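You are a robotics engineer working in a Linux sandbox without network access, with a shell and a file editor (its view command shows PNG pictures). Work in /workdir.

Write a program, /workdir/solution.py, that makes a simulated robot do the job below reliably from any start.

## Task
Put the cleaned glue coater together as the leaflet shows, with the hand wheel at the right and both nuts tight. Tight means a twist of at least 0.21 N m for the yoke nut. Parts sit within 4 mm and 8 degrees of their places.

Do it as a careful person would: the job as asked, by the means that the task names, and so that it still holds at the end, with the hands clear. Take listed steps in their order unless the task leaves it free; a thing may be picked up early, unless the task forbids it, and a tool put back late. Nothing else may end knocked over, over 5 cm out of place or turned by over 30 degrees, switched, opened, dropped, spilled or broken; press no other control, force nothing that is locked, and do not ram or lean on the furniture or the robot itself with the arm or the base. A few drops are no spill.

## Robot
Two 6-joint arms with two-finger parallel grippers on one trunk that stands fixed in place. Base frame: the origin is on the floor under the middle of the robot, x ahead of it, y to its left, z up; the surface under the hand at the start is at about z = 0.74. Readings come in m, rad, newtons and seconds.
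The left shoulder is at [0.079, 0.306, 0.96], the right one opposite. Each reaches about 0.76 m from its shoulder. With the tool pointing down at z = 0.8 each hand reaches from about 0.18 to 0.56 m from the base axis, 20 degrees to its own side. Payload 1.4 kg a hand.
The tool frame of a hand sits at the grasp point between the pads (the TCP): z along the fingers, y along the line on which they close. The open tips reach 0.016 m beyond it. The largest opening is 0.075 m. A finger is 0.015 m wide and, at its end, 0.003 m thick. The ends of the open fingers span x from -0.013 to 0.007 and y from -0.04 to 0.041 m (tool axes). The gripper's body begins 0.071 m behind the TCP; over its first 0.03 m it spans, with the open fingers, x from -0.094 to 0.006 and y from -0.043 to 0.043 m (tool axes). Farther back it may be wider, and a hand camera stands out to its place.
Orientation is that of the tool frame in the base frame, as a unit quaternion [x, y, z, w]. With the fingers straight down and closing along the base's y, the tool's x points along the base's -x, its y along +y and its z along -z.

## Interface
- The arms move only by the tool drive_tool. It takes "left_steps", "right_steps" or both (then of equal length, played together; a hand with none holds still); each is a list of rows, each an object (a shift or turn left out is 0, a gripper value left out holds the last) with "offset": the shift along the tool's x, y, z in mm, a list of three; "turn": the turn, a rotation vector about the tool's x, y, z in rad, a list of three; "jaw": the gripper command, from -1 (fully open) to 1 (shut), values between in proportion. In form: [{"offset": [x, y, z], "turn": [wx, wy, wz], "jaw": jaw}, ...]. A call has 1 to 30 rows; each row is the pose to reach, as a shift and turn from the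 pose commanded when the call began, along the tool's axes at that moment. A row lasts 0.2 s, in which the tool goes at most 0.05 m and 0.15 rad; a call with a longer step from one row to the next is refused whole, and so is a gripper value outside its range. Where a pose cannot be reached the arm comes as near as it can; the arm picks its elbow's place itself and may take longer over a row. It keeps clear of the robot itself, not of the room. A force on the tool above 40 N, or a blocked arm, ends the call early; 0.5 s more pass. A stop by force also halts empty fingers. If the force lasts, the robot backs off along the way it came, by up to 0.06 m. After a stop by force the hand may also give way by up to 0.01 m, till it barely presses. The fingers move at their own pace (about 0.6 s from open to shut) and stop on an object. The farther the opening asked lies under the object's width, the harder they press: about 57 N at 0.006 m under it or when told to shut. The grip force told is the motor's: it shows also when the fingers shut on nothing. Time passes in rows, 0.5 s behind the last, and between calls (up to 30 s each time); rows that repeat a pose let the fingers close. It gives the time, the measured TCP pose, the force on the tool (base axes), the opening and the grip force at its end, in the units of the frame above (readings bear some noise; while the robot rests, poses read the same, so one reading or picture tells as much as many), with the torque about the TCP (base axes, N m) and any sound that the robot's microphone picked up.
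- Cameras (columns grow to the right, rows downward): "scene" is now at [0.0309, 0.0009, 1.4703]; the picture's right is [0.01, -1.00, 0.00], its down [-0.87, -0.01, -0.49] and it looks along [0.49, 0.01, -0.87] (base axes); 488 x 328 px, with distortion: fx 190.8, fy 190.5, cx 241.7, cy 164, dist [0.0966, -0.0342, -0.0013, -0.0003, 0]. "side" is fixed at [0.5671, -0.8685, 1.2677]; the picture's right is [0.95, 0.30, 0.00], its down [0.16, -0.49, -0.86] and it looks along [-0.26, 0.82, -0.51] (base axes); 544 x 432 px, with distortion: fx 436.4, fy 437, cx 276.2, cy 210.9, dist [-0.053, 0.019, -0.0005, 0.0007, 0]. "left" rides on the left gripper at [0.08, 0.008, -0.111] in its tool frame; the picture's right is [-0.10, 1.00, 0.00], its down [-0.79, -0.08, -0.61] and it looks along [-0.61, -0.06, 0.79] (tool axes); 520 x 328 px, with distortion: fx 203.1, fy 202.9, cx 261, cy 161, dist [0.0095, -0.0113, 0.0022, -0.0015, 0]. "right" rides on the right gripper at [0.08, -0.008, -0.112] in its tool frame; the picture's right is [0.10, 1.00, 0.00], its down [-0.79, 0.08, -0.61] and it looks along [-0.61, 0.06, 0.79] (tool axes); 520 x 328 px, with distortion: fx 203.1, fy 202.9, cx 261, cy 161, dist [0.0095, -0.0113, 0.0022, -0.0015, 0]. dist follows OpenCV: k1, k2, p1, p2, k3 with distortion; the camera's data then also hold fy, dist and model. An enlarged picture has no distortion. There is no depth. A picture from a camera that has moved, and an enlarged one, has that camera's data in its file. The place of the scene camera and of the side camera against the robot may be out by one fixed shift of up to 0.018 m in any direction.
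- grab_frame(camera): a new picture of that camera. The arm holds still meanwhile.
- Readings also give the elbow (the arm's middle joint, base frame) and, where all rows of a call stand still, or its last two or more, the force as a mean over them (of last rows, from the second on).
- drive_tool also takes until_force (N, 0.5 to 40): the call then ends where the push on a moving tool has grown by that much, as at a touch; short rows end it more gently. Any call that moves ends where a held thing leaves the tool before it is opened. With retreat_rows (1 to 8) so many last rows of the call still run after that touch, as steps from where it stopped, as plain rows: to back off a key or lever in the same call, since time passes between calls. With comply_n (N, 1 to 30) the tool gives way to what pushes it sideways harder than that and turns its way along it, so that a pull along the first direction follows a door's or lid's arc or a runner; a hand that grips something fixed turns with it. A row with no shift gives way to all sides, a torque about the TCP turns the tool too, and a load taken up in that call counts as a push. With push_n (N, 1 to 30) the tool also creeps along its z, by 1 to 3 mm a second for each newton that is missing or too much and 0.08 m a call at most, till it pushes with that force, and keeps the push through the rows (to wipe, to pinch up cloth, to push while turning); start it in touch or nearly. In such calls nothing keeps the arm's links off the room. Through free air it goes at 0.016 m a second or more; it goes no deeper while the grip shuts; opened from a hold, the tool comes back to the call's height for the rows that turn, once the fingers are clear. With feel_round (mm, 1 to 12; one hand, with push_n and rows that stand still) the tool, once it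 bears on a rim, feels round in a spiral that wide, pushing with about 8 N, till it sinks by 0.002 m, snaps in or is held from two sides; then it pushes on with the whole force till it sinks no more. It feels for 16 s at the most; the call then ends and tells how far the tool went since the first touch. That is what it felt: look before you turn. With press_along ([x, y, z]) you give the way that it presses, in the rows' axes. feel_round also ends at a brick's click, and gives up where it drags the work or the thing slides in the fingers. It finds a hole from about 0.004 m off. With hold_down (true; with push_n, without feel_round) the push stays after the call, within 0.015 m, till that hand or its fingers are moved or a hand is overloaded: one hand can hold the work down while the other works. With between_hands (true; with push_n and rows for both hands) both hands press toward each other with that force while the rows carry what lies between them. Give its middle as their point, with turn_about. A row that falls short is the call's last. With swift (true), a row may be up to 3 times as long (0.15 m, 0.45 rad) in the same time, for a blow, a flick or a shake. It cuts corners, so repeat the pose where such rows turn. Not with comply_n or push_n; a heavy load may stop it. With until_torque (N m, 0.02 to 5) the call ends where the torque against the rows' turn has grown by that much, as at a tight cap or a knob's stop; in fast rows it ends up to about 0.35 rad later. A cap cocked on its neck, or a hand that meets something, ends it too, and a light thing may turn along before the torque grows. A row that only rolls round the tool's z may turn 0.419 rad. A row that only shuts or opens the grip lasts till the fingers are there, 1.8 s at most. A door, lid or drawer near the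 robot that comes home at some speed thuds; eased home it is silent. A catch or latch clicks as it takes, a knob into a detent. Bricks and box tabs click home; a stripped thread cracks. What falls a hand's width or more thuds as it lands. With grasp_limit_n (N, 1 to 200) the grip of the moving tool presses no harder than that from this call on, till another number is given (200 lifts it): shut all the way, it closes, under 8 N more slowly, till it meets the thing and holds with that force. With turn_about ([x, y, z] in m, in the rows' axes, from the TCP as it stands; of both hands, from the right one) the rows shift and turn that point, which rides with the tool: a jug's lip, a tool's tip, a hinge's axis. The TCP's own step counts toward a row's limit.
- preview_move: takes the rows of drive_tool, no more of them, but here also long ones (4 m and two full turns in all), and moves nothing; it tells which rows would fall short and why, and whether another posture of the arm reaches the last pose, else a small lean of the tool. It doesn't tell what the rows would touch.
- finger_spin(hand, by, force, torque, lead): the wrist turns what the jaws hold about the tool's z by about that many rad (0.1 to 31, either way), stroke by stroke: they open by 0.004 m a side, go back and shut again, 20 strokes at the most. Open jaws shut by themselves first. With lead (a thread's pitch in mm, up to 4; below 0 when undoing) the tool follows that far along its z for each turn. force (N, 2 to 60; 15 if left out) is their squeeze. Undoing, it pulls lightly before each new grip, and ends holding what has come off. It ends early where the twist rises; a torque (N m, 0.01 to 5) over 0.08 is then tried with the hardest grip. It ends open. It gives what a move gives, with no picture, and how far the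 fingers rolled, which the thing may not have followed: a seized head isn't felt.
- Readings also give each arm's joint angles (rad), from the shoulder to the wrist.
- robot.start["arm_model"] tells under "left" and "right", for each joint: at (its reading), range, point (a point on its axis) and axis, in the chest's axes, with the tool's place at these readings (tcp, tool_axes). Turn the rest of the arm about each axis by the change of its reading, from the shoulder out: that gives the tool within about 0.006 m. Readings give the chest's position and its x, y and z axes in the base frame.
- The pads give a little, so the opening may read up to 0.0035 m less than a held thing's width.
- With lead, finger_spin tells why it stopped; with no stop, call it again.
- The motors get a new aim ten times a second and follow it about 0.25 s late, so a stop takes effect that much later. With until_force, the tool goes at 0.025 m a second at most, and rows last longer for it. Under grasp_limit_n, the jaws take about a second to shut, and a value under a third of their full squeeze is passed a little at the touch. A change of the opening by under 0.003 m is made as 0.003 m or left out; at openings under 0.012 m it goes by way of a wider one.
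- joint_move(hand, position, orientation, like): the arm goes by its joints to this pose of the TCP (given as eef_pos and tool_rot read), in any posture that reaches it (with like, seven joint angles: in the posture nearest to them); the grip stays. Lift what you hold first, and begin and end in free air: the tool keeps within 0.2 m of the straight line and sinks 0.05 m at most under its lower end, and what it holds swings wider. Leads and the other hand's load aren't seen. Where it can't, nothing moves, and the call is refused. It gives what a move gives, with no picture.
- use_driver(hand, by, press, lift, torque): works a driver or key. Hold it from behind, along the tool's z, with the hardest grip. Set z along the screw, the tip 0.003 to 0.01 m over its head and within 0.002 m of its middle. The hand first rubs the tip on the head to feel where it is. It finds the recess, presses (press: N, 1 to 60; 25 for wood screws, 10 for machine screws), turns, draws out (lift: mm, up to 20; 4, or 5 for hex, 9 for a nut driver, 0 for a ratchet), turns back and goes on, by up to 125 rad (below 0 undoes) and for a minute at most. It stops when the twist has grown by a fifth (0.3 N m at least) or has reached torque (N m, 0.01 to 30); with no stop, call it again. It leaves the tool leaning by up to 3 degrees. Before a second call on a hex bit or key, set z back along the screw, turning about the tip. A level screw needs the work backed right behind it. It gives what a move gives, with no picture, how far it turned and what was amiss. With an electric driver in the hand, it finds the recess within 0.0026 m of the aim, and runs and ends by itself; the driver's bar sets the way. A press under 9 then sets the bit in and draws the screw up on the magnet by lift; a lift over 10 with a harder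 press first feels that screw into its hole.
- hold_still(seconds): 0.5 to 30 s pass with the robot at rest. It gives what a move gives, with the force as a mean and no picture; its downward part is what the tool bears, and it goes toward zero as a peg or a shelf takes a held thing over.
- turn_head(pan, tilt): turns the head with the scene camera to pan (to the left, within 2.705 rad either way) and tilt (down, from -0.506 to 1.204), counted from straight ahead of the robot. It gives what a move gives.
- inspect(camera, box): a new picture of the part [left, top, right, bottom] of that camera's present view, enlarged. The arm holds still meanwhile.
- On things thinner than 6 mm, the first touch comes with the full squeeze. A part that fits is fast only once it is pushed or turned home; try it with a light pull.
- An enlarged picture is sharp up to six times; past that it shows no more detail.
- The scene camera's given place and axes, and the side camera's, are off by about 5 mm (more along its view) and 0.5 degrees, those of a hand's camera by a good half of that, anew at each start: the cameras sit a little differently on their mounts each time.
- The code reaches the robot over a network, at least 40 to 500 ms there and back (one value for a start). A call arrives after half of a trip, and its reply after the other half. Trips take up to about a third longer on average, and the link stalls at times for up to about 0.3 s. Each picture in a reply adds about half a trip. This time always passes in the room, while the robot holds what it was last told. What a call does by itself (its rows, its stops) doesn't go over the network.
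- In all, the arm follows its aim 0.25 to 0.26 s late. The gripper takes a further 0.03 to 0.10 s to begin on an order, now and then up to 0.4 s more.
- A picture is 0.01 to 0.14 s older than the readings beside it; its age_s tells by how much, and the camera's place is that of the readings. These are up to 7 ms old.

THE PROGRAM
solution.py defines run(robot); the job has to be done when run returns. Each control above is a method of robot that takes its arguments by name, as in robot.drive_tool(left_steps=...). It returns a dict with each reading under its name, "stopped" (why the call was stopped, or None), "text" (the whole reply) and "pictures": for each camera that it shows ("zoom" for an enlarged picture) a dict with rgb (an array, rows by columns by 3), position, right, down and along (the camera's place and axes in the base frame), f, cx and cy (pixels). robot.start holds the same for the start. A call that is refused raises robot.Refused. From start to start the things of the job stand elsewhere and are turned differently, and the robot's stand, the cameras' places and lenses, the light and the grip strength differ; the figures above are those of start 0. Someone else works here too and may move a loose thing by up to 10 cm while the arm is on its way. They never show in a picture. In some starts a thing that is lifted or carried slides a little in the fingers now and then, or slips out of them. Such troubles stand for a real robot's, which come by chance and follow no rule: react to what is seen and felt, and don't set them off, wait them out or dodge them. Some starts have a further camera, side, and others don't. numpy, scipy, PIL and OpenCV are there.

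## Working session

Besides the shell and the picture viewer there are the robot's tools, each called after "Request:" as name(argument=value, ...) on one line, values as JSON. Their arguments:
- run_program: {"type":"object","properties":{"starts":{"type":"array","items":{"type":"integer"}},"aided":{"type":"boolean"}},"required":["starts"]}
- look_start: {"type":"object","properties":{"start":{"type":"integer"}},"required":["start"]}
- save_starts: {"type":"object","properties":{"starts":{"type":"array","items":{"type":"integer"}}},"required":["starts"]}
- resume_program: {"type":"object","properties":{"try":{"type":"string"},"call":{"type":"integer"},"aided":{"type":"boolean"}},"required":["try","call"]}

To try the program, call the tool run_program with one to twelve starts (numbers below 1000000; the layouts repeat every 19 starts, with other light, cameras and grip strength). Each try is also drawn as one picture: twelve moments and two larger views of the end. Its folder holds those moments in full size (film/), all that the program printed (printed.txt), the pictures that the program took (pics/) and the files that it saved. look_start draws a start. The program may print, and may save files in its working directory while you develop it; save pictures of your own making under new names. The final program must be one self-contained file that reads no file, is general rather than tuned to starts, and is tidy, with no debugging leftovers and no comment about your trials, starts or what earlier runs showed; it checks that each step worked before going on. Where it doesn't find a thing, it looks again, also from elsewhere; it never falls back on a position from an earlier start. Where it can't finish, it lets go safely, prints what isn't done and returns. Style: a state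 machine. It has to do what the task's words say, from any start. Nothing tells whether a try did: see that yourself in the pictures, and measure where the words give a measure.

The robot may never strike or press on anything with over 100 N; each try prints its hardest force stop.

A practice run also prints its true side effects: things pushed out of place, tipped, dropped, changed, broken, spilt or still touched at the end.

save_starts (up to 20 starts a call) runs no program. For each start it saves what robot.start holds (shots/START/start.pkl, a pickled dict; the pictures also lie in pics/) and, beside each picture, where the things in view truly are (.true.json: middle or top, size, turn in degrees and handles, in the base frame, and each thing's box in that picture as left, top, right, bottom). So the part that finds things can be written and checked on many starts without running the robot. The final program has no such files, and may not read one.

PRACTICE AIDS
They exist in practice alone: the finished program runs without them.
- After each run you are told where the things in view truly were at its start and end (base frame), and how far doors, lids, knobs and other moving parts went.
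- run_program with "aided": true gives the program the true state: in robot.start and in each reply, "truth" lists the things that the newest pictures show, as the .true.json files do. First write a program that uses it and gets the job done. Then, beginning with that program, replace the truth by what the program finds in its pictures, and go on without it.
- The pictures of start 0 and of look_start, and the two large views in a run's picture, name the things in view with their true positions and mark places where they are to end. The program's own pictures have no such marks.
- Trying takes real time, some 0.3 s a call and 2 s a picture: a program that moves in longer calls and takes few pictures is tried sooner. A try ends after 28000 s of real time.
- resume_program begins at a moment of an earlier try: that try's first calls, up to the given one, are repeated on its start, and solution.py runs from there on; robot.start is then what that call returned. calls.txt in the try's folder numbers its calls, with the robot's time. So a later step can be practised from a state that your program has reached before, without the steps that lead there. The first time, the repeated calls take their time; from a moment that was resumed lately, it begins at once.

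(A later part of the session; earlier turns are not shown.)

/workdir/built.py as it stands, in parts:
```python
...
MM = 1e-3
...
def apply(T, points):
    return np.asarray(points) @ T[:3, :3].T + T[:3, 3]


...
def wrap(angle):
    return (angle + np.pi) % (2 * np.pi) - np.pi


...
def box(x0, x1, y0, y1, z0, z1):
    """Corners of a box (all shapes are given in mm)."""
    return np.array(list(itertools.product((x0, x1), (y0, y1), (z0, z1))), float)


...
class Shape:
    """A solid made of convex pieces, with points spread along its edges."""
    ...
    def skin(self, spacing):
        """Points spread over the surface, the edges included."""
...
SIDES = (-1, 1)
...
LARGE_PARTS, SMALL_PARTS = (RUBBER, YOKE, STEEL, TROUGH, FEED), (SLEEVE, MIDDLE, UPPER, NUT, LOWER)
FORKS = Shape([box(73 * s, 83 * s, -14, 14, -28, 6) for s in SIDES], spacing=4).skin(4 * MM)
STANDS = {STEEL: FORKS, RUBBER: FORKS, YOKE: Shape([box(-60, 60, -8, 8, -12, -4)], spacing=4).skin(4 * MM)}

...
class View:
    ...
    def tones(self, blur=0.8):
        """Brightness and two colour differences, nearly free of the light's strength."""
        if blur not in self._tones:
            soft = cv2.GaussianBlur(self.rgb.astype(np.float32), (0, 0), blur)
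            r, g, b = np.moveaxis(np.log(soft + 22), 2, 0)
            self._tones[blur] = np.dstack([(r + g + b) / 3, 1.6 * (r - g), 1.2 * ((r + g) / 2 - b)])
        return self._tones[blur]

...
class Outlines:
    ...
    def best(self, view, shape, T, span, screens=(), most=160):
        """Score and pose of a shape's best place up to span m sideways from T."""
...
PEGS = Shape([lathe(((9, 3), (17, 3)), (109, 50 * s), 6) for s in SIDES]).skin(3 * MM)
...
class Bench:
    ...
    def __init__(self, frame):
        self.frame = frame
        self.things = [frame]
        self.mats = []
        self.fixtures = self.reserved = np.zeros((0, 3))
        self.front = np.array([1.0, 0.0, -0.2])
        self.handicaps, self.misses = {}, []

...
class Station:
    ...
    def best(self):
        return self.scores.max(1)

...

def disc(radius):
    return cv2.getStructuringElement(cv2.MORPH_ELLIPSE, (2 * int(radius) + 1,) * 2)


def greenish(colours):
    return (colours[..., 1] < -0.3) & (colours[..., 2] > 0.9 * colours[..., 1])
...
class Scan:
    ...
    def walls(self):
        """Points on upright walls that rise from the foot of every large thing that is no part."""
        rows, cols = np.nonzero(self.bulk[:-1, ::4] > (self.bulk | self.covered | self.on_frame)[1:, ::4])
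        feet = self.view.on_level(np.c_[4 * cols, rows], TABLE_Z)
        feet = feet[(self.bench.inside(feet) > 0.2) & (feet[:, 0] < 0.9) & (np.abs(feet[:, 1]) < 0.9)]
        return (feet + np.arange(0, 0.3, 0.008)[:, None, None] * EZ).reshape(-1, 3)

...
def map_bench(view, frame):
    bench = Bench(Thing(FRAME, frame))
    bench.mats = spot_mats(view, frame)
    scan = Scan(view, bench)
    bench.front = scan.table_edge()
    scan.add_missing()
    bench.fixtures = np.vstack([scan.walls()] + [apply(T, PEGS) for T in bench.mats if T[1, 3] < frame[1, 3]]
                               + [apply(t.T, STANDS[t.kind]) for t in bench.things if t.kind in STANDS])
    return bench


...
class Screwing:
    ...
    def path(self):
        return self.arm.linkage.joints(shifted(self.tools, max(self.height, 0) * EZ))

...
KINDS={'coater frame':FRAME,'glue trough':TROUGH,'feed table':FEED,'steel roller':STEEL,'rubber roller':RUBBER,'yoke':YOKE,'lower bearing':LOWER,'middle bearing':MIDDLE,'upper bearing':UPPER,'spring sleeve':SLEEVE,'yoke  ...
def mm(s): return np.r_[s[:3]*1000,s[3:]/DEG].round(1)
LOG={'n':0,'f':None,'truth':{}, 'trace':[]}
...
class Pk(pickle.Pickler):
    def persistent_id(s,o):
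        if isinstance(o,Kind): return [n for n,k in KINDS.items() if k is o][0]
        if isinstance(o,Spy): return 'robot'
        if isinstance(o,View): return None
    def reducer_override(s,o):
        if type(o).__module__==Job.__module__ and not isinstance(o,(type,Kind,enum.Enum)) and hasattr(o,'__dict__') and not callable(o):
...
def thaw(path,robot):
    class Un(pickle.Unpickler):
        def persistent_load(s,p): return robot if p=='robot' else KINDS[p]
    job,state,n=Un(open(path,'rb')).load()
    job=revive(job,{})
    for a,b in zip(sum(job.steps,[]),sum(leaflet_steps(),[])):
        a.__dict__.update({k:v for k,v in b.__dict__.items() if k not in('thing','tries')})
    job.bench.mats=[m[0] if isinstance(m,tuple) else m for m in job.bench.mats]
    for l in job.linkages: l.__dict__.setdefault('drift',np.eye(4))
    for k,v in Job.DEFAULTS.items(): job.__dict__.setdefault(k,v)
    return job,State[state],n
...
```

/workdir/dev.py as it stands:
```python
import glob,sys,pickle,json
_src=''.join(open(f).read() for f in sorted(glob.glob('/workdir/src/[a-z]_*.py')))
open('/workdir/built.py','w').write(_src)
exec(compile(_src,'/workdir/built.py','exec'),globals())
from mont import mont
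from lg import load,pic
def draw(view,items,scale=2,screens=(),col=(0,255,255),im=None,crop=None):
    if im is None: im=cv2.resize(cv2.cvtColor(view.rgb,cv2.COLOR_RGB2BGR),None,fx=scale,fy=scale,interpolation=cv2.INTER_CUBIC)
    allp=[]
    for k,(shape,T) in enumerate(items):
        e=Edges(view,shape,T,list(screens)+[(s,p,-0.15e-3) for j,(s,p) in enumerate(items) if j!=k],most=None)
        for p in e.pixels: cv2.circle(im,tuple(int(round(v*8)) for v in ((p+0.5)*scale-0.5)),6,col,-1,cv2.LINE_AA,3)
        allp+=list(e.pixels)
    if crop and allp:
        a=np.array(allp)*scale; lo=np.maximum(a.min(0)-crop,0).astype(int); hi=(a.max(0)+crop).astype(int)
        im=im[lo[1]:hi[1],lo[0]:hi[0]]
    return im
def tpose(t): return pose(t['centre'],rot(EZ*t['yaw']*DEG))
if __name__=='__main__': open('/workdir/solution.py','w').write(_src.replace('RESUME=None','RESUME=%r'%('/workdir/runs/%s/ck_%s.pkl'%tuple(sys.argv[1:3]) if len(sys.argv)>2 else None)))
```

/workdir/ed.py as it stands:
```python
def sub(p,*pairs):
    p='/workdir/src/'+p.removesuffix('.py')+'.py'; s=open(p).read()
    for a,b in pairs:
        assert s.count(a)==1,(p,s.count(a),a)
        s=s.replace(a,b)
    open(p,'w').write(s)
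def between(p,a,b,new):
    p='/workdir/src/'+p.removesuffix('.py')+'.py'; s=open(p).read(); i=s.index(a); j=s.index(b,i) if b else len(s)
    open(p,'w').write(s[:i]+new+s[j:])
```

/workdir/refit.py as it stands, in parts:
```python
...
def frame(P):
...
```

View /workdir/v/a.png

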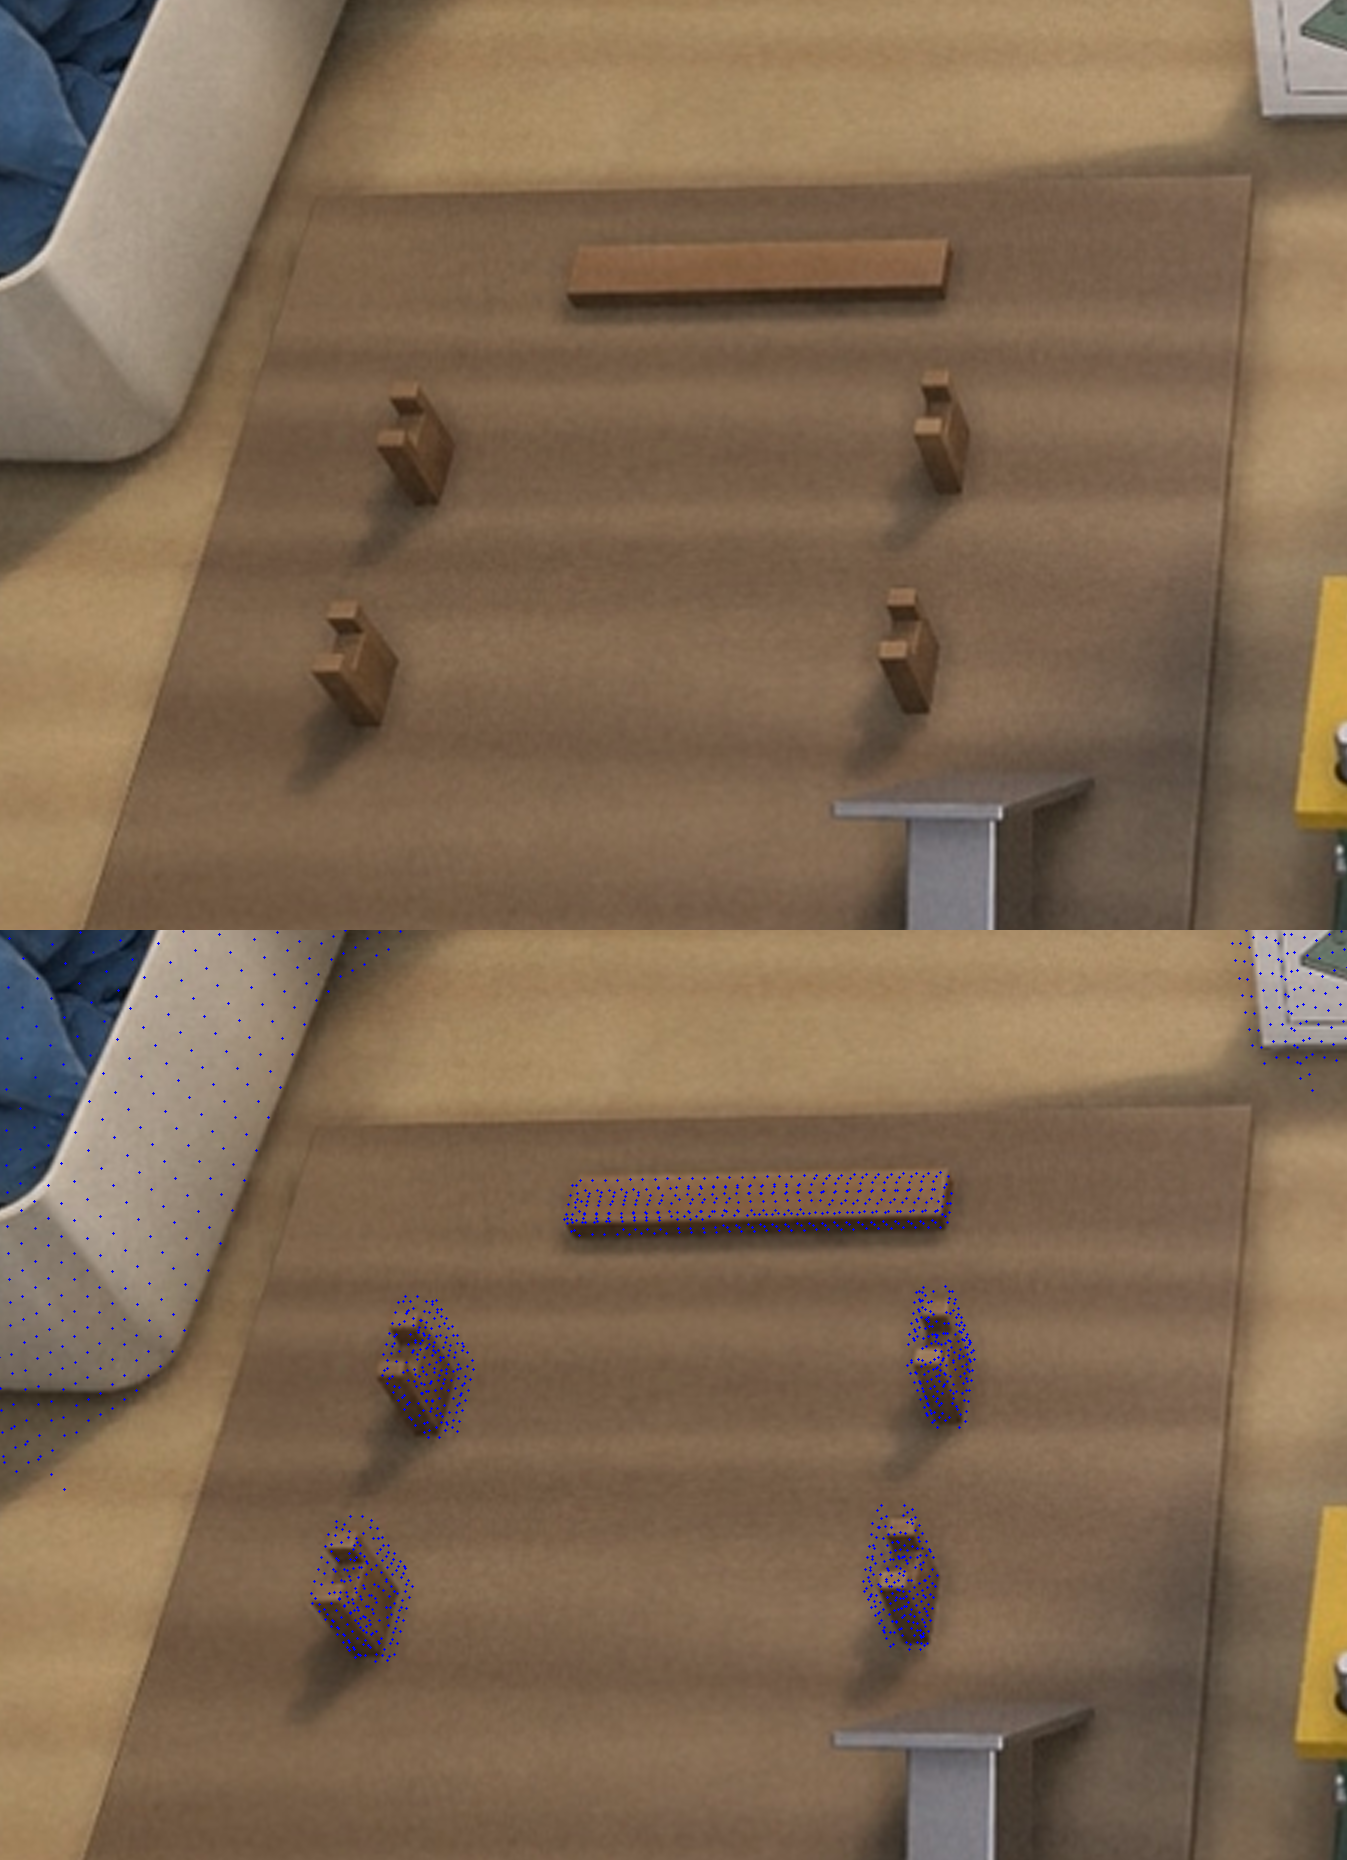

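```bash
cd /workdir && cat src/c_see.py; cat pans.py
```

```text
# ---------------------------------------------------------------- pictures

class View:
    """A picture without distortion, the pose of its camera, and what stands before that."""

    def __init__(self, picture, camera=None, screens=()):
        self.rgb, self.screens = picture["rgb"], list(screens)
        self.f = float(picture["f"])
        self.centre = np.array([picture["cx"], picture["cy"]], float)
        self.size = np.array(self.rgb.shape[1::-1])
        self.T = camera_pose(picture) if camera is None else camera
        self._tones, self._outlines = {}, {}

    @property
    def eye(self):
        return self.T[:3, 3]

    def carry(self, motion):
        self.T = motion @ self.T
        self.screens = [(shape, motion @ T, swell) for shape, T, swell in self.screens]

    def project(self, points):
        local = (np.asarray(points) - self.eye) @ self.T[:3, :3]
        depth = np.maximum(local[..., 2], 1e-3)
        return self.centre + self.f * local[..., :2] / depth[..., None], depth

    def ray(self, pixel):
        flat = (np.asarray(pixel, float) - self.centre) / self.f
        return unit(np.concatenate([flat, np.ones_like(flat[..., :1])], -1) @ self.T[:3, :3].T)

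    def on_level(self, pixel, z):
        """Where the rays of pixels meet a level plane."""
        ray = self.ray(pixel)
        return self.eye + ray * ((z - self.eye[2]) / np.minimum(ray[..., 2:], -1e-3))

    def within(self, pixels, margin=2):
        return np.all((pixels > margin) & (pixels < self.size - 1 - margin), axis=-1)

    def tones(self, blur=0.8):
        """Brightness and two colour differences, nearly free of the light's strength."""
        if blur not in self._tones:
            soft = cv2.GaussianBlur(self.rgb.astype(np.float32), (0, 0), blur)
            r, g, b = np.moveaxis(np.log(soft + 22), 2, 0)
            self._tones[blur] = np.dstack([(r + g + b) / 3, 1.6 * (r - g), 1.2 * ((r + g) / 2 - b)])
        return self._tones[blur]

    def outlines(self, shrink):
        if shrink not in self._outlines:
            self._outlines[shrink] = Outlines(self, shrink)
        return self._outlines[shrink]


def camera_pose(picture):
    u, _, v = np.linalg.svd(np.c_[picture["right"], picture["down"], picture["along"]])
    return pose(picture["position"], u @ v)


class Edges:
    """The edges of a placed shape as a view should show them."""

    def __init__(self, view, shape, T, screens=(), most=500):
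        back = inv(T)
        index, points, weight, outline = shape.seen_from(apply(back, view.eye), most)
        points = apply(T, points)
        pixels, depth = view.project(points)
        keep = view.within(pixels) & (depth > 0.045)
        for other, place, swell in [*screens, *view.screens]:
            back = inv(place)
            keep[keep] = ~other.hides(apply(back, points[keep]), apply(back, view.eye), swell)
        self.index, self.outline = index[keep], outline[keep]
        self.points, self.pixels, self.depth = points[keep], pixels[keep], depth[keep]
        ahead = self.points + 1e-4 * shape.tangents[self.index] @ T[:3, :3].T
        along = (view.project(ahead)[0] - self.pixels) / 1e-4
        self.weight = weight[keep] * np.linalg.norm(along, axis=1)
        self.along = unit(along)
        self.across = self.along[:, ::-1] * (1, -1)
        aslant = np.einsum("ij,ij->i", self.across, (self.pixels - view.centre) / view.f)
        self.rate = np.c_[self.across, -aslant] @ view.T[:3, :3].T * (view.f / self.depth)[:, None]
        self.scale = np.linalg.norm(self.rate, axis=1)

    def __len__(self):
        return len(self.index)

    def search(self, view, reach):
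        """For each point the three clearest edges within reach (px) across it: offset (px) and firmness."""
        reach = np.broadcast_to(reach, len(self))[:, None]
        stride = np.maximum(reach / 12, 1)
        count = int(np.ceil((reach / stride).max(initial=1))) + 2
        steps = np.arange(-count, count + 1) * stride
        grid = (self.pixels[:, None, None] + steps[..., None, None] * self.across[:, None, None]
                + np.array([-1.5, 0, 1.5])[:, None] * (stride * self.along)[:, None, None])
        grid = grid.reshape(len(self), -1, 2).astype(np.float32)
        tones = view.tones(0.8 if np.median(stride) < 1.5 else 1.6)
        strip = cv2.remap(tones, grid[..., 0], grid[..., 1], cv2.INTER_LINEAR,
                          borderMode=cv2.BORDER_REPLICATE).reshape(len(self), -1, 3, 3)
        mean = strip.mean(2)
        rise = np.linalg.norm(mean[:, 2:] - mean[:, :-2], axis=2)
        slant = np.linalg.norm(strip[:, 1:-1, 2] - strip[:, 1:-1, 0], axis=2) / 1.5
        before, here, after = rise[:, :-2], rise[:, 1:-1], rise[:, 2:]
        peak = (here >= before) & (here > after) & (np.abs(steps[:, 2:-2]) <= reach + 0.5)
        shift = 0.5 * (after - before) / np.maximum(2 * here - before - after, 1e-6)
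        offsets = steps[:, 2:-2] + np.clip(shift, -0.5, 0.5) * stride
        clear = np.maximum(here - 1.5 * slant[:, 1:-1], 0)
        firm = peak * clear ** 2 / (clear ** 2 + 0.05 ** 2)
        best = np.argsort(-firm * here ** 0.3 * np.exp(-0.7 * (offsets / reach) ** 2), axis=1)[:, :3]
        return np.take_along_axis(offsets, best, 1), np.take_along_axis(firm, best, 1)

    def slopes(self, origin):
        """How the offsets change with a shift and a turn about origin."""
        return np.c_[self.rate, np.cross(self.points - origin, self.rate)]


class Fit:
    """A fitted pose, how sure it is, and how well the pictures bear it out."""

    def __init__(self, T, information, found, expected):
        self.T, self.information = T, information
        self.found, self.expected = found, expected
        self.share = found / max(expected, 1e-9)
        self.score = found - 0.45 * expected


def prior(shift, turn_by, axes=None):
    """Information matrix of a pose known within so many m and rad."""
    spread = np.r_[np.broadcast_to(shift, 3), np.broadcast_to(turn_by, 3)].astype(float)
    frame = np.kron(np.eye(2), np.eye(3) if axes is None else axes[:3, :3])
    return frame @ np.diag(spread ** -2.0) @ frame.T


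SCATTER = np.vstack([np.zeros(6), np.random.default_rng(0).normal(size=(79, 6)) * np.linspace(0.5, 1.4, 79)[:, None]])


def agree(slopes, offsets, weights, noise, known, pull, steps):
    """From each of the steps, climbs to where most found edges agree; gives the best step and its information."""
    products = (slopes[:, :, None] * slopes[:, None]).reshape(len(slopes), 36)
    for soft in (2.6, 2.0, 1.6, 1.3, 1.1, 1.0):
        miss = (offsets - (steps @ slopes.T)[..., None]) / (soft * noise)[:, None]
        shares = weights / (1 + miss * miss) ** 2
        nearest = shares.argmax(2)[..., None]
        support = np.take_along_axis(shares, nearest, 2)[..., 0]
        merit = support.sum(1) - 0.25 * np.einsum("ki,ij,kj->k", steps - pull, known, steps - pull)
        trust = support / noise ** 2
        information = (trust @ products).reshape(-1, 6, 6) + known
        aims = (trust * np.take_along_axis(offsets[None], nearest, 2)[..., 0]) @ slopes + known @ pull
        steps = np.linalg.solve(information, aims[..., None])[..., 0]
        if soft < 2.1:
            order = np.argsort(-merit)[:len(steps) // 2 + 1]
            steps, information = steps[order], information[order]
    return steps[0], information[0]


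def fit(views, bodies, T, known=None, reach=3 * MM, screens=(), anchor=None, most=500):
    """Moves a rigid group of shapes, by up to reach, till their edges lie on those in the views.

    bodies are (shape, pose in the group) pairs; screens are (shape, pose, swell)
    of things that may hide them; known is the information about anchor.
    """
    anchor = T if anchor is None else anchor
    known = prior(0.02, 0.3) if known is None else known
    finest = 2.5 * min(norm(v.eye - T[:3, 3]) / v.f for v in views)
    reaches = [reach * 0.45 ** k for k in range(5) if reach * 0.45 ** k > finest] + [0, 0]
    for turn_number, reach in enumerate(reaches):
        rows, found, expected = [], 0.0, 0.0
        for view, (k, (shape, place)) in itertools.product(views, enumerate(bodies)):
            others = [(s, T @ p, -0.15 * MM) for j, (s, p) in enumerate(bodies) if j != k]
            edges = Edges(view, shape, T @ place, list(screens) + others, most)
            if not len(edges):
                continue
            near = np.maximum(0.12 / edges.depth, 1)
            wide = np.maximum(reach * edges.scale, 2.5 * near)
            offsets, firm = edges.search(view, wide)
            weight = edges.weight * np.where(edges.outline, 1.0, 0.6) / near ** 2
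            found += weight @ (firm * np.exp(-0.5 * (offsets / near[:, None] / 1.2) ** 2)).max(1)
            expected += weight.sum()
            rows.append(np.c_[edges.slopes(T[:3, 3]), offsets, firm * weight[:, None] / 12,
                              np.maximum(wide / 9, 0.85 * near), edges.scale])
        if not rows:
            return Fit(T, known, 0.0, 0.0)
        slopes, offsets, weights, noise, scale = np.split(np.vstack(rows), (6, 9, 12, 13), axis=1)
        steps = np.zeros((1, 6))
        if reach and turn_number < 2:
            moved = slopes / scale / (0.2 * reach)
            steps = SCATTER @ np.linalg.inv(np.linalg.cholesky(known + moved.T @ moved / len(moved)))
        step, information = agree(slopes, offsets, weights, noise[:, 0], known, step_between(T, anchor), steps)
        T = nudged(T, step)
    return Fit(T, information, found, expected)


class Outlines:
    """A reduced picture's edges, sorted by direction, for sliding shapes over."""

    BINS = 12

    def __init__(self, view, shrink):
        self.shrink = max(shrink, 1.0)
        size = np.round(view.size / self.shrink).astype(int)
        self.ratio = size / view.size
        tones = cv2.resize(view.tones(max(0.8, round(0.4 * self.shrink, 1))), tuple(size),
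                           interpolation=cv2.INTER_AREA)
        dx = cv2.Sobel(tones, cv2.CV_32F, 1, 0) / 4
        dy = cv2.Sobel(tones, cv2.CV_32F, 0, 1) / 4
        xx, yy, xy = (dx * dx).sum(2), (dy * dy).sum(2), (dx * dy).sum(2)
        rise = np.sqrt(np.hypot(xx - yy, 2 * xy))
        way = 0.5 * np.arctan2(2 * xy, xx - yy)
        cols, rows = np.meshgrid(*(np.arange(n, dtype=np.float32) for n in size))
        beside = [cv2.remap(rise, cols + s * np.cos(way), rows + s * np.sin(way), cv2.INTER_LINEAR,
                            borderMode=cv2.BORDER_REPLICATE) for s in (-1, 1)]
        firm = (rise >= np.maximum(*beside)) * rise ** 2 / (rise ** 2 + 0.08 ** 2)
        maps = []
        for k in range(self.BINS):
            m = (firm * np.maximum(np.cos(2 * (way - k * np.pi / self.BINS)), 0) ** 3).astype(np.float32)
            near = cv2.dilate(m, np.ones((3, 3), np.uint8))
            far = cv2.dilate(m, cv2.getStructuringElement(cv2.MORPH_ELLIPSE, (5, 5)))
            maps.append((100 * np.maximum(np.maximum(m, 0.8 * near), 0.45 * far) - 35).astype(np.int8))
        self.maps = np.array(maps)
        self.pad = 0

    def slide(self, edges, span):
        """Scores of the edges at shifts up to span px of the full picture."""
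        count = int(span / self.shrink)
        if count + 1 > self.pad:
            self.pad = count + 1
            self.padded = np.pad(self.maps, ((0, 0), (self.pad,) * 2, (self.pad,) * 2), constant_values=-10)
        _, height, width = self.padded.shape
        steps = np.arange(-count, count + 1)
        cells = np.round((edges.pixels + 0.5) * self.ratio - 0.5).astype(int) + self.pad
        bins = np.round(np.arctan2(edges.across[:, 1], edges.across[:, 0]) * self.BINS / np.pi).astype(int)
        start = ((bins % self.BINS) * height + cells[:, 1]) * width + cells[:, 0]
        weight = edges.weight * np.where(edges.outline, 1.0, 0.6)
        taken = self.padded.ravel()[start[:, None] + (steps[:, None] * width + steps).ravel()]
        scores = (weight.astype(np.float32) @ taken.astype(np.float32)).reshape(len(steps), -1)
        return scores, steps

    def best(self, view, shape, T, span, screens=(), most=160):
        """Score and pose of a shape's best place up to span m sideways from T."""
        edges = Edges(view, shape, T, screens, most)
        if not len(edges):
            return -np.inf, T
        pixel, depth = view.project(T[:3, 3])
        scores, steps = self.slide(edges, span * view.f / depth)
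        row, col = np.unravel_index(scores.argmax(), scores.shape)
        moved = pixel + np.array([steps[col], steps[row]]) / self.ratio
        return float(scores[row, col]), about(view.eye, swing(view.ray(pixel), view.ray(moved))) @ T
from dev import *
def panos(pat='*'):
    seen={}
    for p in sorted(glob.glob(f'/workdir/runs/{pat}/pano.pkl')): seen[int(p.split('start')[1].split('/')[0])]=p
    for s,p in sorted(seen.items()):
        rgb,f,c,T,tr=pickle.load(open(p,'rb')); yield s,View(dict(rgb=rgb,f=f,cx=c[0],cy=c[1]),T),tr

def load_bench(s):
    things,mats,fx,front=pickle.load(open(f'/workdir/bench/{s}.pkl','rb')); K={k.name:k for k in KINDS.values()}
    b=Bench(Thing(FRAME,things[0][1])); b.things+=[Thing(K[n],T) for n,T in things[1:]]; b.mats,b.fixtures,b.front=mats,fx,front
    return b
def spot0(v):
    T=spot_frame(v,[(FRAME.shape,ALONE)])
    if T is None: return None
    v.carry(level(T)@inv(T)); return level(T)
```

```bash
cd /workdir && cat src/a_geom.py
```

```text
"""Puts the glue coater together as its leaflet shows.

Every part is known by its shape alone.  The head camera finds the parts, a
hand's camera measures each one before it is gripped and again, against the
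frame, before it is fitted.  A state machine takes the leaflet's steps in
order and checks each of them in a picture.
"""
import enum
import itertools
import types

import cv2
import numpy as np
from scipy.spatial import ConvexHull, cKDTree
from scipy.spatial.transform import Rotation

MM = 1e-3
DEG = np.pi / 180
EX, EY, EZ = np.eye(3)


# ---------------------------------------------------------------- poses

def rot(vector):
    """Rotation matrix of a rotation vector."""
    return cv2.Rodrigues(np.asarray(vector, float).reshape(3, 1))[0]


def rotvec(matrix):
    return Rotation.from_matrix(matrix[:3, :3]).as_rotvec()


def angle_between(A, B):
    """Angle by which the axes of two poses differ."""
    trace = np.sum(A[:3, :3] * B[:3, :3])
    return float(np.arccos(np.clip((trace - 1) / 2, -1, 1)))


def pose(p=(0, 0, 0), R=None):
    T = np.eye(4)
    T[:3, 3] = p
    if R is not None:
        T[:3, :3] = R
    return T


def turn(axis, angle):
    return pose(R=rot(np.asarray(axis, float) * angle))


def hinge(at, axis, angles):
    """Poses at a point, turned about the axis with this index by each of the angles."""
    T = np.broadcast_to(pose(at), np.shape(angles) + (4, 4)).copy()
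    i, j = (axis + 1) % 3, (axis + 2) % 3
    T[..., i, i] = T[..., j, j] = np.cos(angles)
    T[..., j, i], T[..., i, j] = np.sin(angles), -np.sin(angles)
    return T


def inv(T):
    """Inverse of a pose or of a stack of poses."""
    back = np.zeros_like(T)
    back[..., :3, :3] = np.swapaxes(T[..., :3, :3], -1, -2)
    back[..., :3, 3] = -np.einsum("...ji,...j->...i", T[..., :3, :3], T[..., :3, 3])
    back[..., 3, 3] = 1
    return back


def apply(T, points):
    return np.asarray(points) @ T[:3, :3].T + T[:3, 3]


def shifted(T, by):
    """A pose, or a stack of poses, moved along the outer axes."""
    moved = T.copy()
    moved[..., :3, 3] += by
    return moved


def backed(T, by):
    """A pose, or a stack of poses, drawn back along its own z."""
    return shifted(T, -by * T[..., :3, 2])


def about(point, R):
    """The motion that turns space about a point."""
    return pose(point - R @ point, R)


def nudged(T, step):
    """The pose moved by a shift and a turn about its origin (outer axes)."""
    return pose(T[:3, 3] + step[:3], rot(step[3:]) @ T[:3, :3])


def step_between(A, B):
    """The shift and turn that nudge A into B."""
    return np.r_[B[:3, 3] - A[:3, 3], rotvec(B[:3, :3] @ A[:3, :3].T)]


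def blend(A, B, share):
    return nudged(A, step_between(A, B) * share)


def unit(v):
    v = np.asarray(v, float)
    return v / np.maximum(np.linalg.norm(v, axis=-1, keepdims=True), 1e-12)


def norm(v):
    return float(np.linalg.norm(v))


def wrap(angle):
    return (angle + np.pi) % (2 * np.pi) - np.pi


def yaw_of(T):
    return float(np.arctan2(T[1, 0], T[0, 0]))


def swing(a, b):
    """The shortest rotation that takes direction a to direction b."""
    a, b = unit(a), unit(b)
    axis = np.cross(a, b)
    if norm(axis) < 1e-9:
        axis = np.cross(a, EX if abs(a[0]) < 0.9 else EY) * 1e-9
    return rot(unit(axis * 1e9) * np.arctan2(norm(axis), a @ b))


# ---------------------------------------------------------------- shapes

def box(x0, x1, y0, y1, z0, z1):
    """Corners of a box (all shapes are given in mm)."""
    return np.array(list(itertools.product((x0, x1), (y0, y1), (z0, z1))), float)


def ring(radius, sides=32):
    a = np.arange(sides) * 2 * np.pi / sides
    return radius * np.c_[np.cos(a), np.sin(a)]


def lathe(profile, at=(0, 0), sides=32):
    """Corners of a convex turned piece along z; profile: (z, radius) pairs."""
    return np.vstack([np.c_[ring(r, sides) + at, np.full(sides, z)] for z, r in profile])


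def shaft(x0, x1, radius, sides=32):
    """Corners of a cylinder along x."""
    return lathe(((x0, radius), (x1, radius)), sides=sides)[:, [2, 0, 1]]


def slab(levels):
    """Corners of a piece with oblong sections; levels: (z, x0, x1, y0, y1)."""
    return np.array([(x, y, z) for z, *ends in levels for x in ends[:2] for y in ends[2:]], float)


def rim(radius, z, at=(0, 0)):
    """The upper or lower edge of a hole along z, as a closed line."""
    return np.c_[ring(radius, 24) + at, np.full(24, z)]


class Shape:
    """A solid made of convex pieces, with points spread along its edges."""

    def __init__(self, pieces, lines=(), spacing=1.5, rounding=0.0):
        self.pieces = [np.asarray(p, float) * MM for p in pieces]
        self.spacing = spacing * MM
        faces, edges = zip(*(self._hull(p) for p in self.pieces))
        self.planes = np.vstack(faces)
        self.first = np.cumsum([0] + [len(f) for f in faces[:-1]])
        self.corners = np.vstack(self.pieces)
        self.low, self.high = self.corners.min(0), self.corners.max(0)
        self.radius = float(np.linalg.norm(self.corners, axis=1).max())
        radii = np.broadcast_to(rounding, len(edges)) * MM
        rows = [self._outer(self._spread(e), k, radii[k]) for k, e in enumerate(edges)]
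        for points, normal in lines:
            points = np.asarray(points, float) * MM
            ends = np.roll(points, -1, 0)
            rows.append(self._spread([(a, b, normal, normal) for a, b in zip(points, ends)]))
        rows = np.vstack(rows)
        self.points, self.tangents = rows[:, 0:3], rows[:, 3:6]
        self.left, self.right, self.length = rows[:, 6:9], rows[:, 9:12], rows[:, 12]
        self.smooth, self.rounding = rows[:, 13] > 0, rows[:, 14]

    @staticmethod
    def _hull(corners):
        hull = ConvexHull(corners)
        planes = hull.equations
        key = planes * (1, 1, 1, 100)
        label = (np.abs(key[:, None] - key[None]).max(2) < 1e-4).argmax(1)
        edges = []
        for i, near in enumerate(hull.neighbors):
            for k, j in enumerate(near):
                if i < j and label[i] != label[j]:
                    a, b = corners[np.delete(hull.simplices[i], k)]
                    edges.append((a, b, planes[i, :3], planes[j, :3]))
        return planes[np.unique(label)], edges

    def _spread(self, edges):
        rows = []
        for a, b, left, right in edges:
            length = norm(b - a)
            count = max(1, round(length / self.spacing))
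            along = (np.arange(count)[:, None] + 0.5) / count
            smooth = 0.93 < np.dot(left, right) < 1 - 1e-9
            rest = np.r_[(b - a) / length, left, right, length / count, smooth, 0]
            rows.append(np.c_[a + along * (b - a), np.tile(rest, (count, 1))])
        return np.vstack(rows)

    def _outer(self, rows, piece, rounding):
        """Drops edge points that lie in the solid or on a seam of two pieces."""
        u = rows[:, 6:9]
        v = np.cross(rows[:, 3:6], u)
        a = (np.arange(24)[:, None, None] + 0.5) * np.pi / 12
        around = rows[:, :3] + 0.3 * MM * (np.cos(a) * u + np.sin(a) * v)
        inside = (self._depths(around.reshape(-1, 3)) < 1e-7).reshape(24, len(rows), -1)
        own, every = inside[:, :, piece].sum(0), inside.any(2).sum(0)
        seam = (every > own) & ((every >= 11) & (every <= 14) | (rows[:, 13] > 0))
        rows[:, 14] = rounding * (every == own) * (np.abs(np.sum(u * rows[:, 9:12], 1)) < 0.1)
        return rows[(every < 23) & ~seam]

    def _depths(self, points):
        beyond = points @ self.planes[:, :3].T + self.planes[:, 3]
        return np.maximum.reduceat(beyond, self.first, axis=1)

    def clearance(self, points):
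        """How far points lie outside the solid, at least (below 0: inside)."""
        return self._depths(points).min(1)

    def skin(self, spacing):
        """Points spread over the surface, the edges included."""
        points = []
        for corners in self.pieces:
            for triangle in corners[ConvexHull(corners).simplices]:
                sides = np.linalg.norm(np.roll(triangle, 1, 0) - np.roll(triangle, 2, 0), axis=1)
                a, b, c = np.roll(triangle, -sides.argmax(), 0)
                u, v = np.meshgrid(*(np.linspace(0, 1, int(2 * norm(p - a) / spacing) + 2) for p in (b, c)))
                within = u + v <= 1 + 1e-9
                points.append(a + np.outer(u[within], b - a) + np.outer(v[within], c - a))
        points = np.vstack(points)
        points = points[np.argsort(-self._depths(points).min(1).round(4), kind="stable")]
        points = np.vstack([self.points[~self.smooth], points[self.clearance(points) > -0.5 * MM]])
        return points[np.unique(np.floor(points / spacing + 0.37), axis=0, return_index=True)[1]]

    def hides(self, points, eye, swell=-0.15 * MM):
        """Which points the solid hides from an eye."""
        if not len(points):
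            return np.zeros(0, bool)
        start = (points @ self.planes[:, :3].T + (self.planes[:, 3] - swell)).astype(np.float32)
        end = (self.planes[:, :3] @ eye + self.planes[:, 3] - swell).astype(np.float32)
        with np.errstate(divide="ignore", invalid="ignore"):
            cross = start / (start - end)
        enter = np.where(start > 0, np.where(end > 0, 2, cross), 0)
        leave = np.where((end > 0) & (start <= 0), cross, 1)
        enter = np.maximum.reduceat(enter, self.first, axis=1)
        leave = np.minimum.reduceat(leave, self.first, axis=1)
        return (enter < leave).any(1)

    def seen_from(self, eye, most=None):
        """The edge points that an eye sees: index, place, length and whether on an outline."""
        ray = eye - self.points
        a = np.einsum("ij,ij->i", ray, self.left) > 0
        b = np.einsum("ij,ij->i", ray, self.right) > 0
        index = np.flatnonzero(np.where(self.smooth, a != b, a | b))
        weight = self.length[index]
        if most and len(index) > most:
            total = np.cumsum(weight)
            marks = (np.arange(most) + 0.5) * total[-1] / most
            chosen, counts = np.unique(np.searchsorted(total, marks), return_counts=True)
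            index, weight = index[chosen], counts * total[-1] / most
        free = ~self.hides(self.points[index], eye)
        index, outline = index[free], (a != b)[index[free]]
        corner = self.left[index] + self.right[index]
        graze = unit(np.cross(ray[index], self.tangents[index]))
        graze *= np.sign(np.sum(graze * corner, 1, keepdims=True))
        bulge = np.where(outline[:, None], graze, unit(corner))
        points = self.points[index] + self.rounding[index, None] * (bulge - corner)
        return index, points, weight[free], outline
```

```bash
cd /workdir && cp -r src src_030 && cat > /tmp/e1.py <<'E'
import sys; sys.path.insert(0,'/workdir')
from ed import *
sub('a_geom',("""        beyond = points @ self.planes[:, :3].T + self.planes[:, 3]
        return np.maximum.reduceat(beyond, self.first, axis=1)
""","""        return np.vstack([np.maximum.reduceat(some @ self.planes[:, :3].T + self.planes[:, 3], self.first, axis=1)
                          for some in np.array_split(points, len(points) // 4000 + 1)])
"""),("""def wrap(angle):
    return (angle + np.pi) % (2 * np.pi) - np.pi


""",""))
sub('x_dev',("def mm(s):","def wrap(a): return (a+np.pi)%(2*np.pi)-np.pi\ndef mm(s):"),
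 ("        if isinstance(o,Kind): return [n for n,k in KINDS.items() if k is o][0]\n","        if isinstance(o,Kind): return [n for n,k in KINDS.items() if k.name==o.name][0]\n"),
 ("    for l in job.linkages:","    job.arms[0].other,job.arms[1].other=job.arms[::-1]\n    job.bench.__dict__.setdefault('stands',[]); job.bench.__dict__.setdefault('backdrop',None)\n    job.bench.stands=[(STANDS[k] if isinstance(k,Kind) else k,T) for k,T in job.bench.stands]\n    for l in job.linkages:"),
 ("        if isinstance(o,Spy): return 'robot'\n","        if isinstance(o,Spy): return 'robot'\n        if isinstance(o,Shape) and any(o is v for v in STANDS.values()): return 'steel roller' if o is FORKS else 'yoke'\n"))
sub('c_see',("""    def tones(self, blur=0.8):
        \"\"\"Brightness and two colour differences, nearly free of the light's strength.\"\"\"
        if blur not in self._tones:
            soft = cv2.GaussianBlur(self.rgb.astype(np.float32), (0, 0), blur)
            r, g, b = np.moveaxis(np.log(soft + 22), 2, 0)
            self._tones[blur] = np.dstack([(r + g + b) / 3, 1.6 * (r - g), 1.2 * ((r + g) / 2 - b)])
        return self._tones[blur]
""","""    def tones(self, blur=0.8):
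        if blur not in self._tones:
            self._tones[blur] = tones_of(self.rgb, blur)
        return self._tones[blur]
"""),
("class View:\n","""def tones_of(rgb, blur=0.8):
    \"\"\"Brightness and two colour differences, nearly free of the light's strength.\"\"\"
    soft = cv2.GaussianBlur(rgb.astype(np.float32), (0, 0), blur)
    soft += 22
    return cv2.transform(np.log(soft, out=soft), np.array([(1 / 3, 1 / 3, 1 / 3), (1.6, -1.6, 0), (0.6, 0.6, -1.2)]))


class View:
"""))
between('c_see','''        tones = cv2.resize(view.tones(max(0.8''','''    def best(self, view''','''        firm, way = self._ridges(cv2.resize(tones_of(view.rgb, max(0.8, round(0.4 * self.shrink, 1))), tuple(size),
                                            interpolation=cv2.INTER_AREA))
        self.maps, self.pad = np.zeros((self.BINS, *firm.shape), np.int8), 0
        for k in range(self.BINS):
            along = firm * np.maximum(np.cos(2 * (way - k * np.pi / self.BINS)), 0) ** 3
            near, far = (cv2.dilate(along, kernel) for kernel in (np.ones((3, 3), np.uint8), disc(2)))
            self.maps[k] = 100 * np.maximum(np.maximum(along, 0.8 * near), 0.45 * far) - 35

    @staticmethod
    def _ridges(tones):
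        """How firm an edge each pixel is, and the direction across it."""
        even = skew = 0
        for plane in np.moveaxis(tones, 2, 0):
            dx, dy = (cv2.Sobel(plane, cv2.CV_32F, *order) / 4 for order in ((1, 0), (0, 1)))
            even, skew = even + dx * dx - dy * dy, skew + 2 * dx * dy
        rise, way = np.sqrt(np.hypot(even, skew)), 0.5 * np.arctan2(skew, even)
        rows, cols = np.indices(rise.shape, np.float32, sparse=True)
        beside = [cv2.remap(rise, cols + s * np.cos(way), rows + s * np.sin(way), cv2.INTER_LINEAR,
                            borderMode=cv2.BORDER_REPLICATE) for s in (-1, 1)]
        return (rise >= np.maximum(*beside)) * rise ** 2 / (rise ** 2 + 0.08 ** 2), way

    def slide(self, edges, span):
        """Scores of the edges at shifts up to span px of the full picture."""
        count = int(span / self.shrink)
        if count >= self.pad:
            more, self.pad = count + 1 - self.pad, count + 1
            self.maps = np.pad(self.maps, ((0, 0), (more, more), (more, more)), constant_values=-10)
        steps = np.arange(-count, count + 1)
        cols, rows = np.round((edges.pixels + 0.5) * self.ratio - 0.5).astype(int).T + self.pad - count
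        bins = np.round(np.arctan2(edges.across[:, 1], edges.across[:, 0]) * self.BINS / np.pi).astype(int)
        windows = np.lib.stride_tricks.sliding_window_view(self.maps, (len(steps),) * 2, (1, 2))
        taken = windows[bins % self.BINS, rows, cols].reshape(len(bins), -1)
        weight = edges.weight * np.where(edges.outline, 1.0, 0.6)
        return (weight.astype(np.float32) @ taken.astype(np.float32)).reshape(len(steps), -1), steps

''')
sub('h_survey',('''def disc(radius):
    return cv2.getStructuringElement(cv2.MORPH_ELLIPSE, (2 * int(radius) + 1,) * 2)


''',''))
sub('c_see',('class Outlines:','''def disc(radius):
    return cv2.getStructuringElement(cv2.MORPH_ELLIPSE, (2 * int(radius) + 1,) * 2)


class Outlines:'''))
sub('b_parts',("FORKS = Shape([box(73 * s, 83 * s, -14, 14, -28, 6) for s in SIDES], spacing=4).skin(4 * MM)","FORKS = Shape([box(73 * s, 83 * s, -14, 14, -28, 6) for s in SIDES], spacing=4)"),
 ("spacing=4).skin(4 * MM)}","spacing=4)}"))
sub('d_reach',("        self.mats = []\n","        self.mats, self.stands, self.backdrop = [], [], None\n"))
sub('h_survey',('''    bench.fixtures = np.vstack([scan.walls()] + [apply(T, PEGS) for T in bench.mats if T[1, 3] < frame[1, 3]]
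                               + [apply(t.T, STANDS[t.kind]) for t in bench.things if t.kind in STANDS])
''','''    bench.stands, bench.backdrop = [(STANDS[t.kind], t.T) for t in bench.things if t.kind in STANDS], view.rgb
    bench.fixtures = np.vstack([scan.walls()] + [apply(T, PEGS) for T in bench.mats if T[1, 3] < frame[1, 3]]
                               + [apply(T, shape.skin(4 * MM)) for shape, T in bench.stands])
'''))
E
python3 /tmp/e1.py && OMP_NUM_THREADS=1 python3 /tmp/m1.py
```

```text
import 111 109 4.0
frame 193 193 4.7
mats 193 193 5.0
scan 299 221 6.3
add 301 283 23.1
dict_keys([0.8]) dict_keys([3.0, 2.0, 2.5, 1.0, 1.5])
del 301 214 23.1
lower bearing 301 214 26.1
nut 301 214 26.4
feed table 301 214 27.2
```

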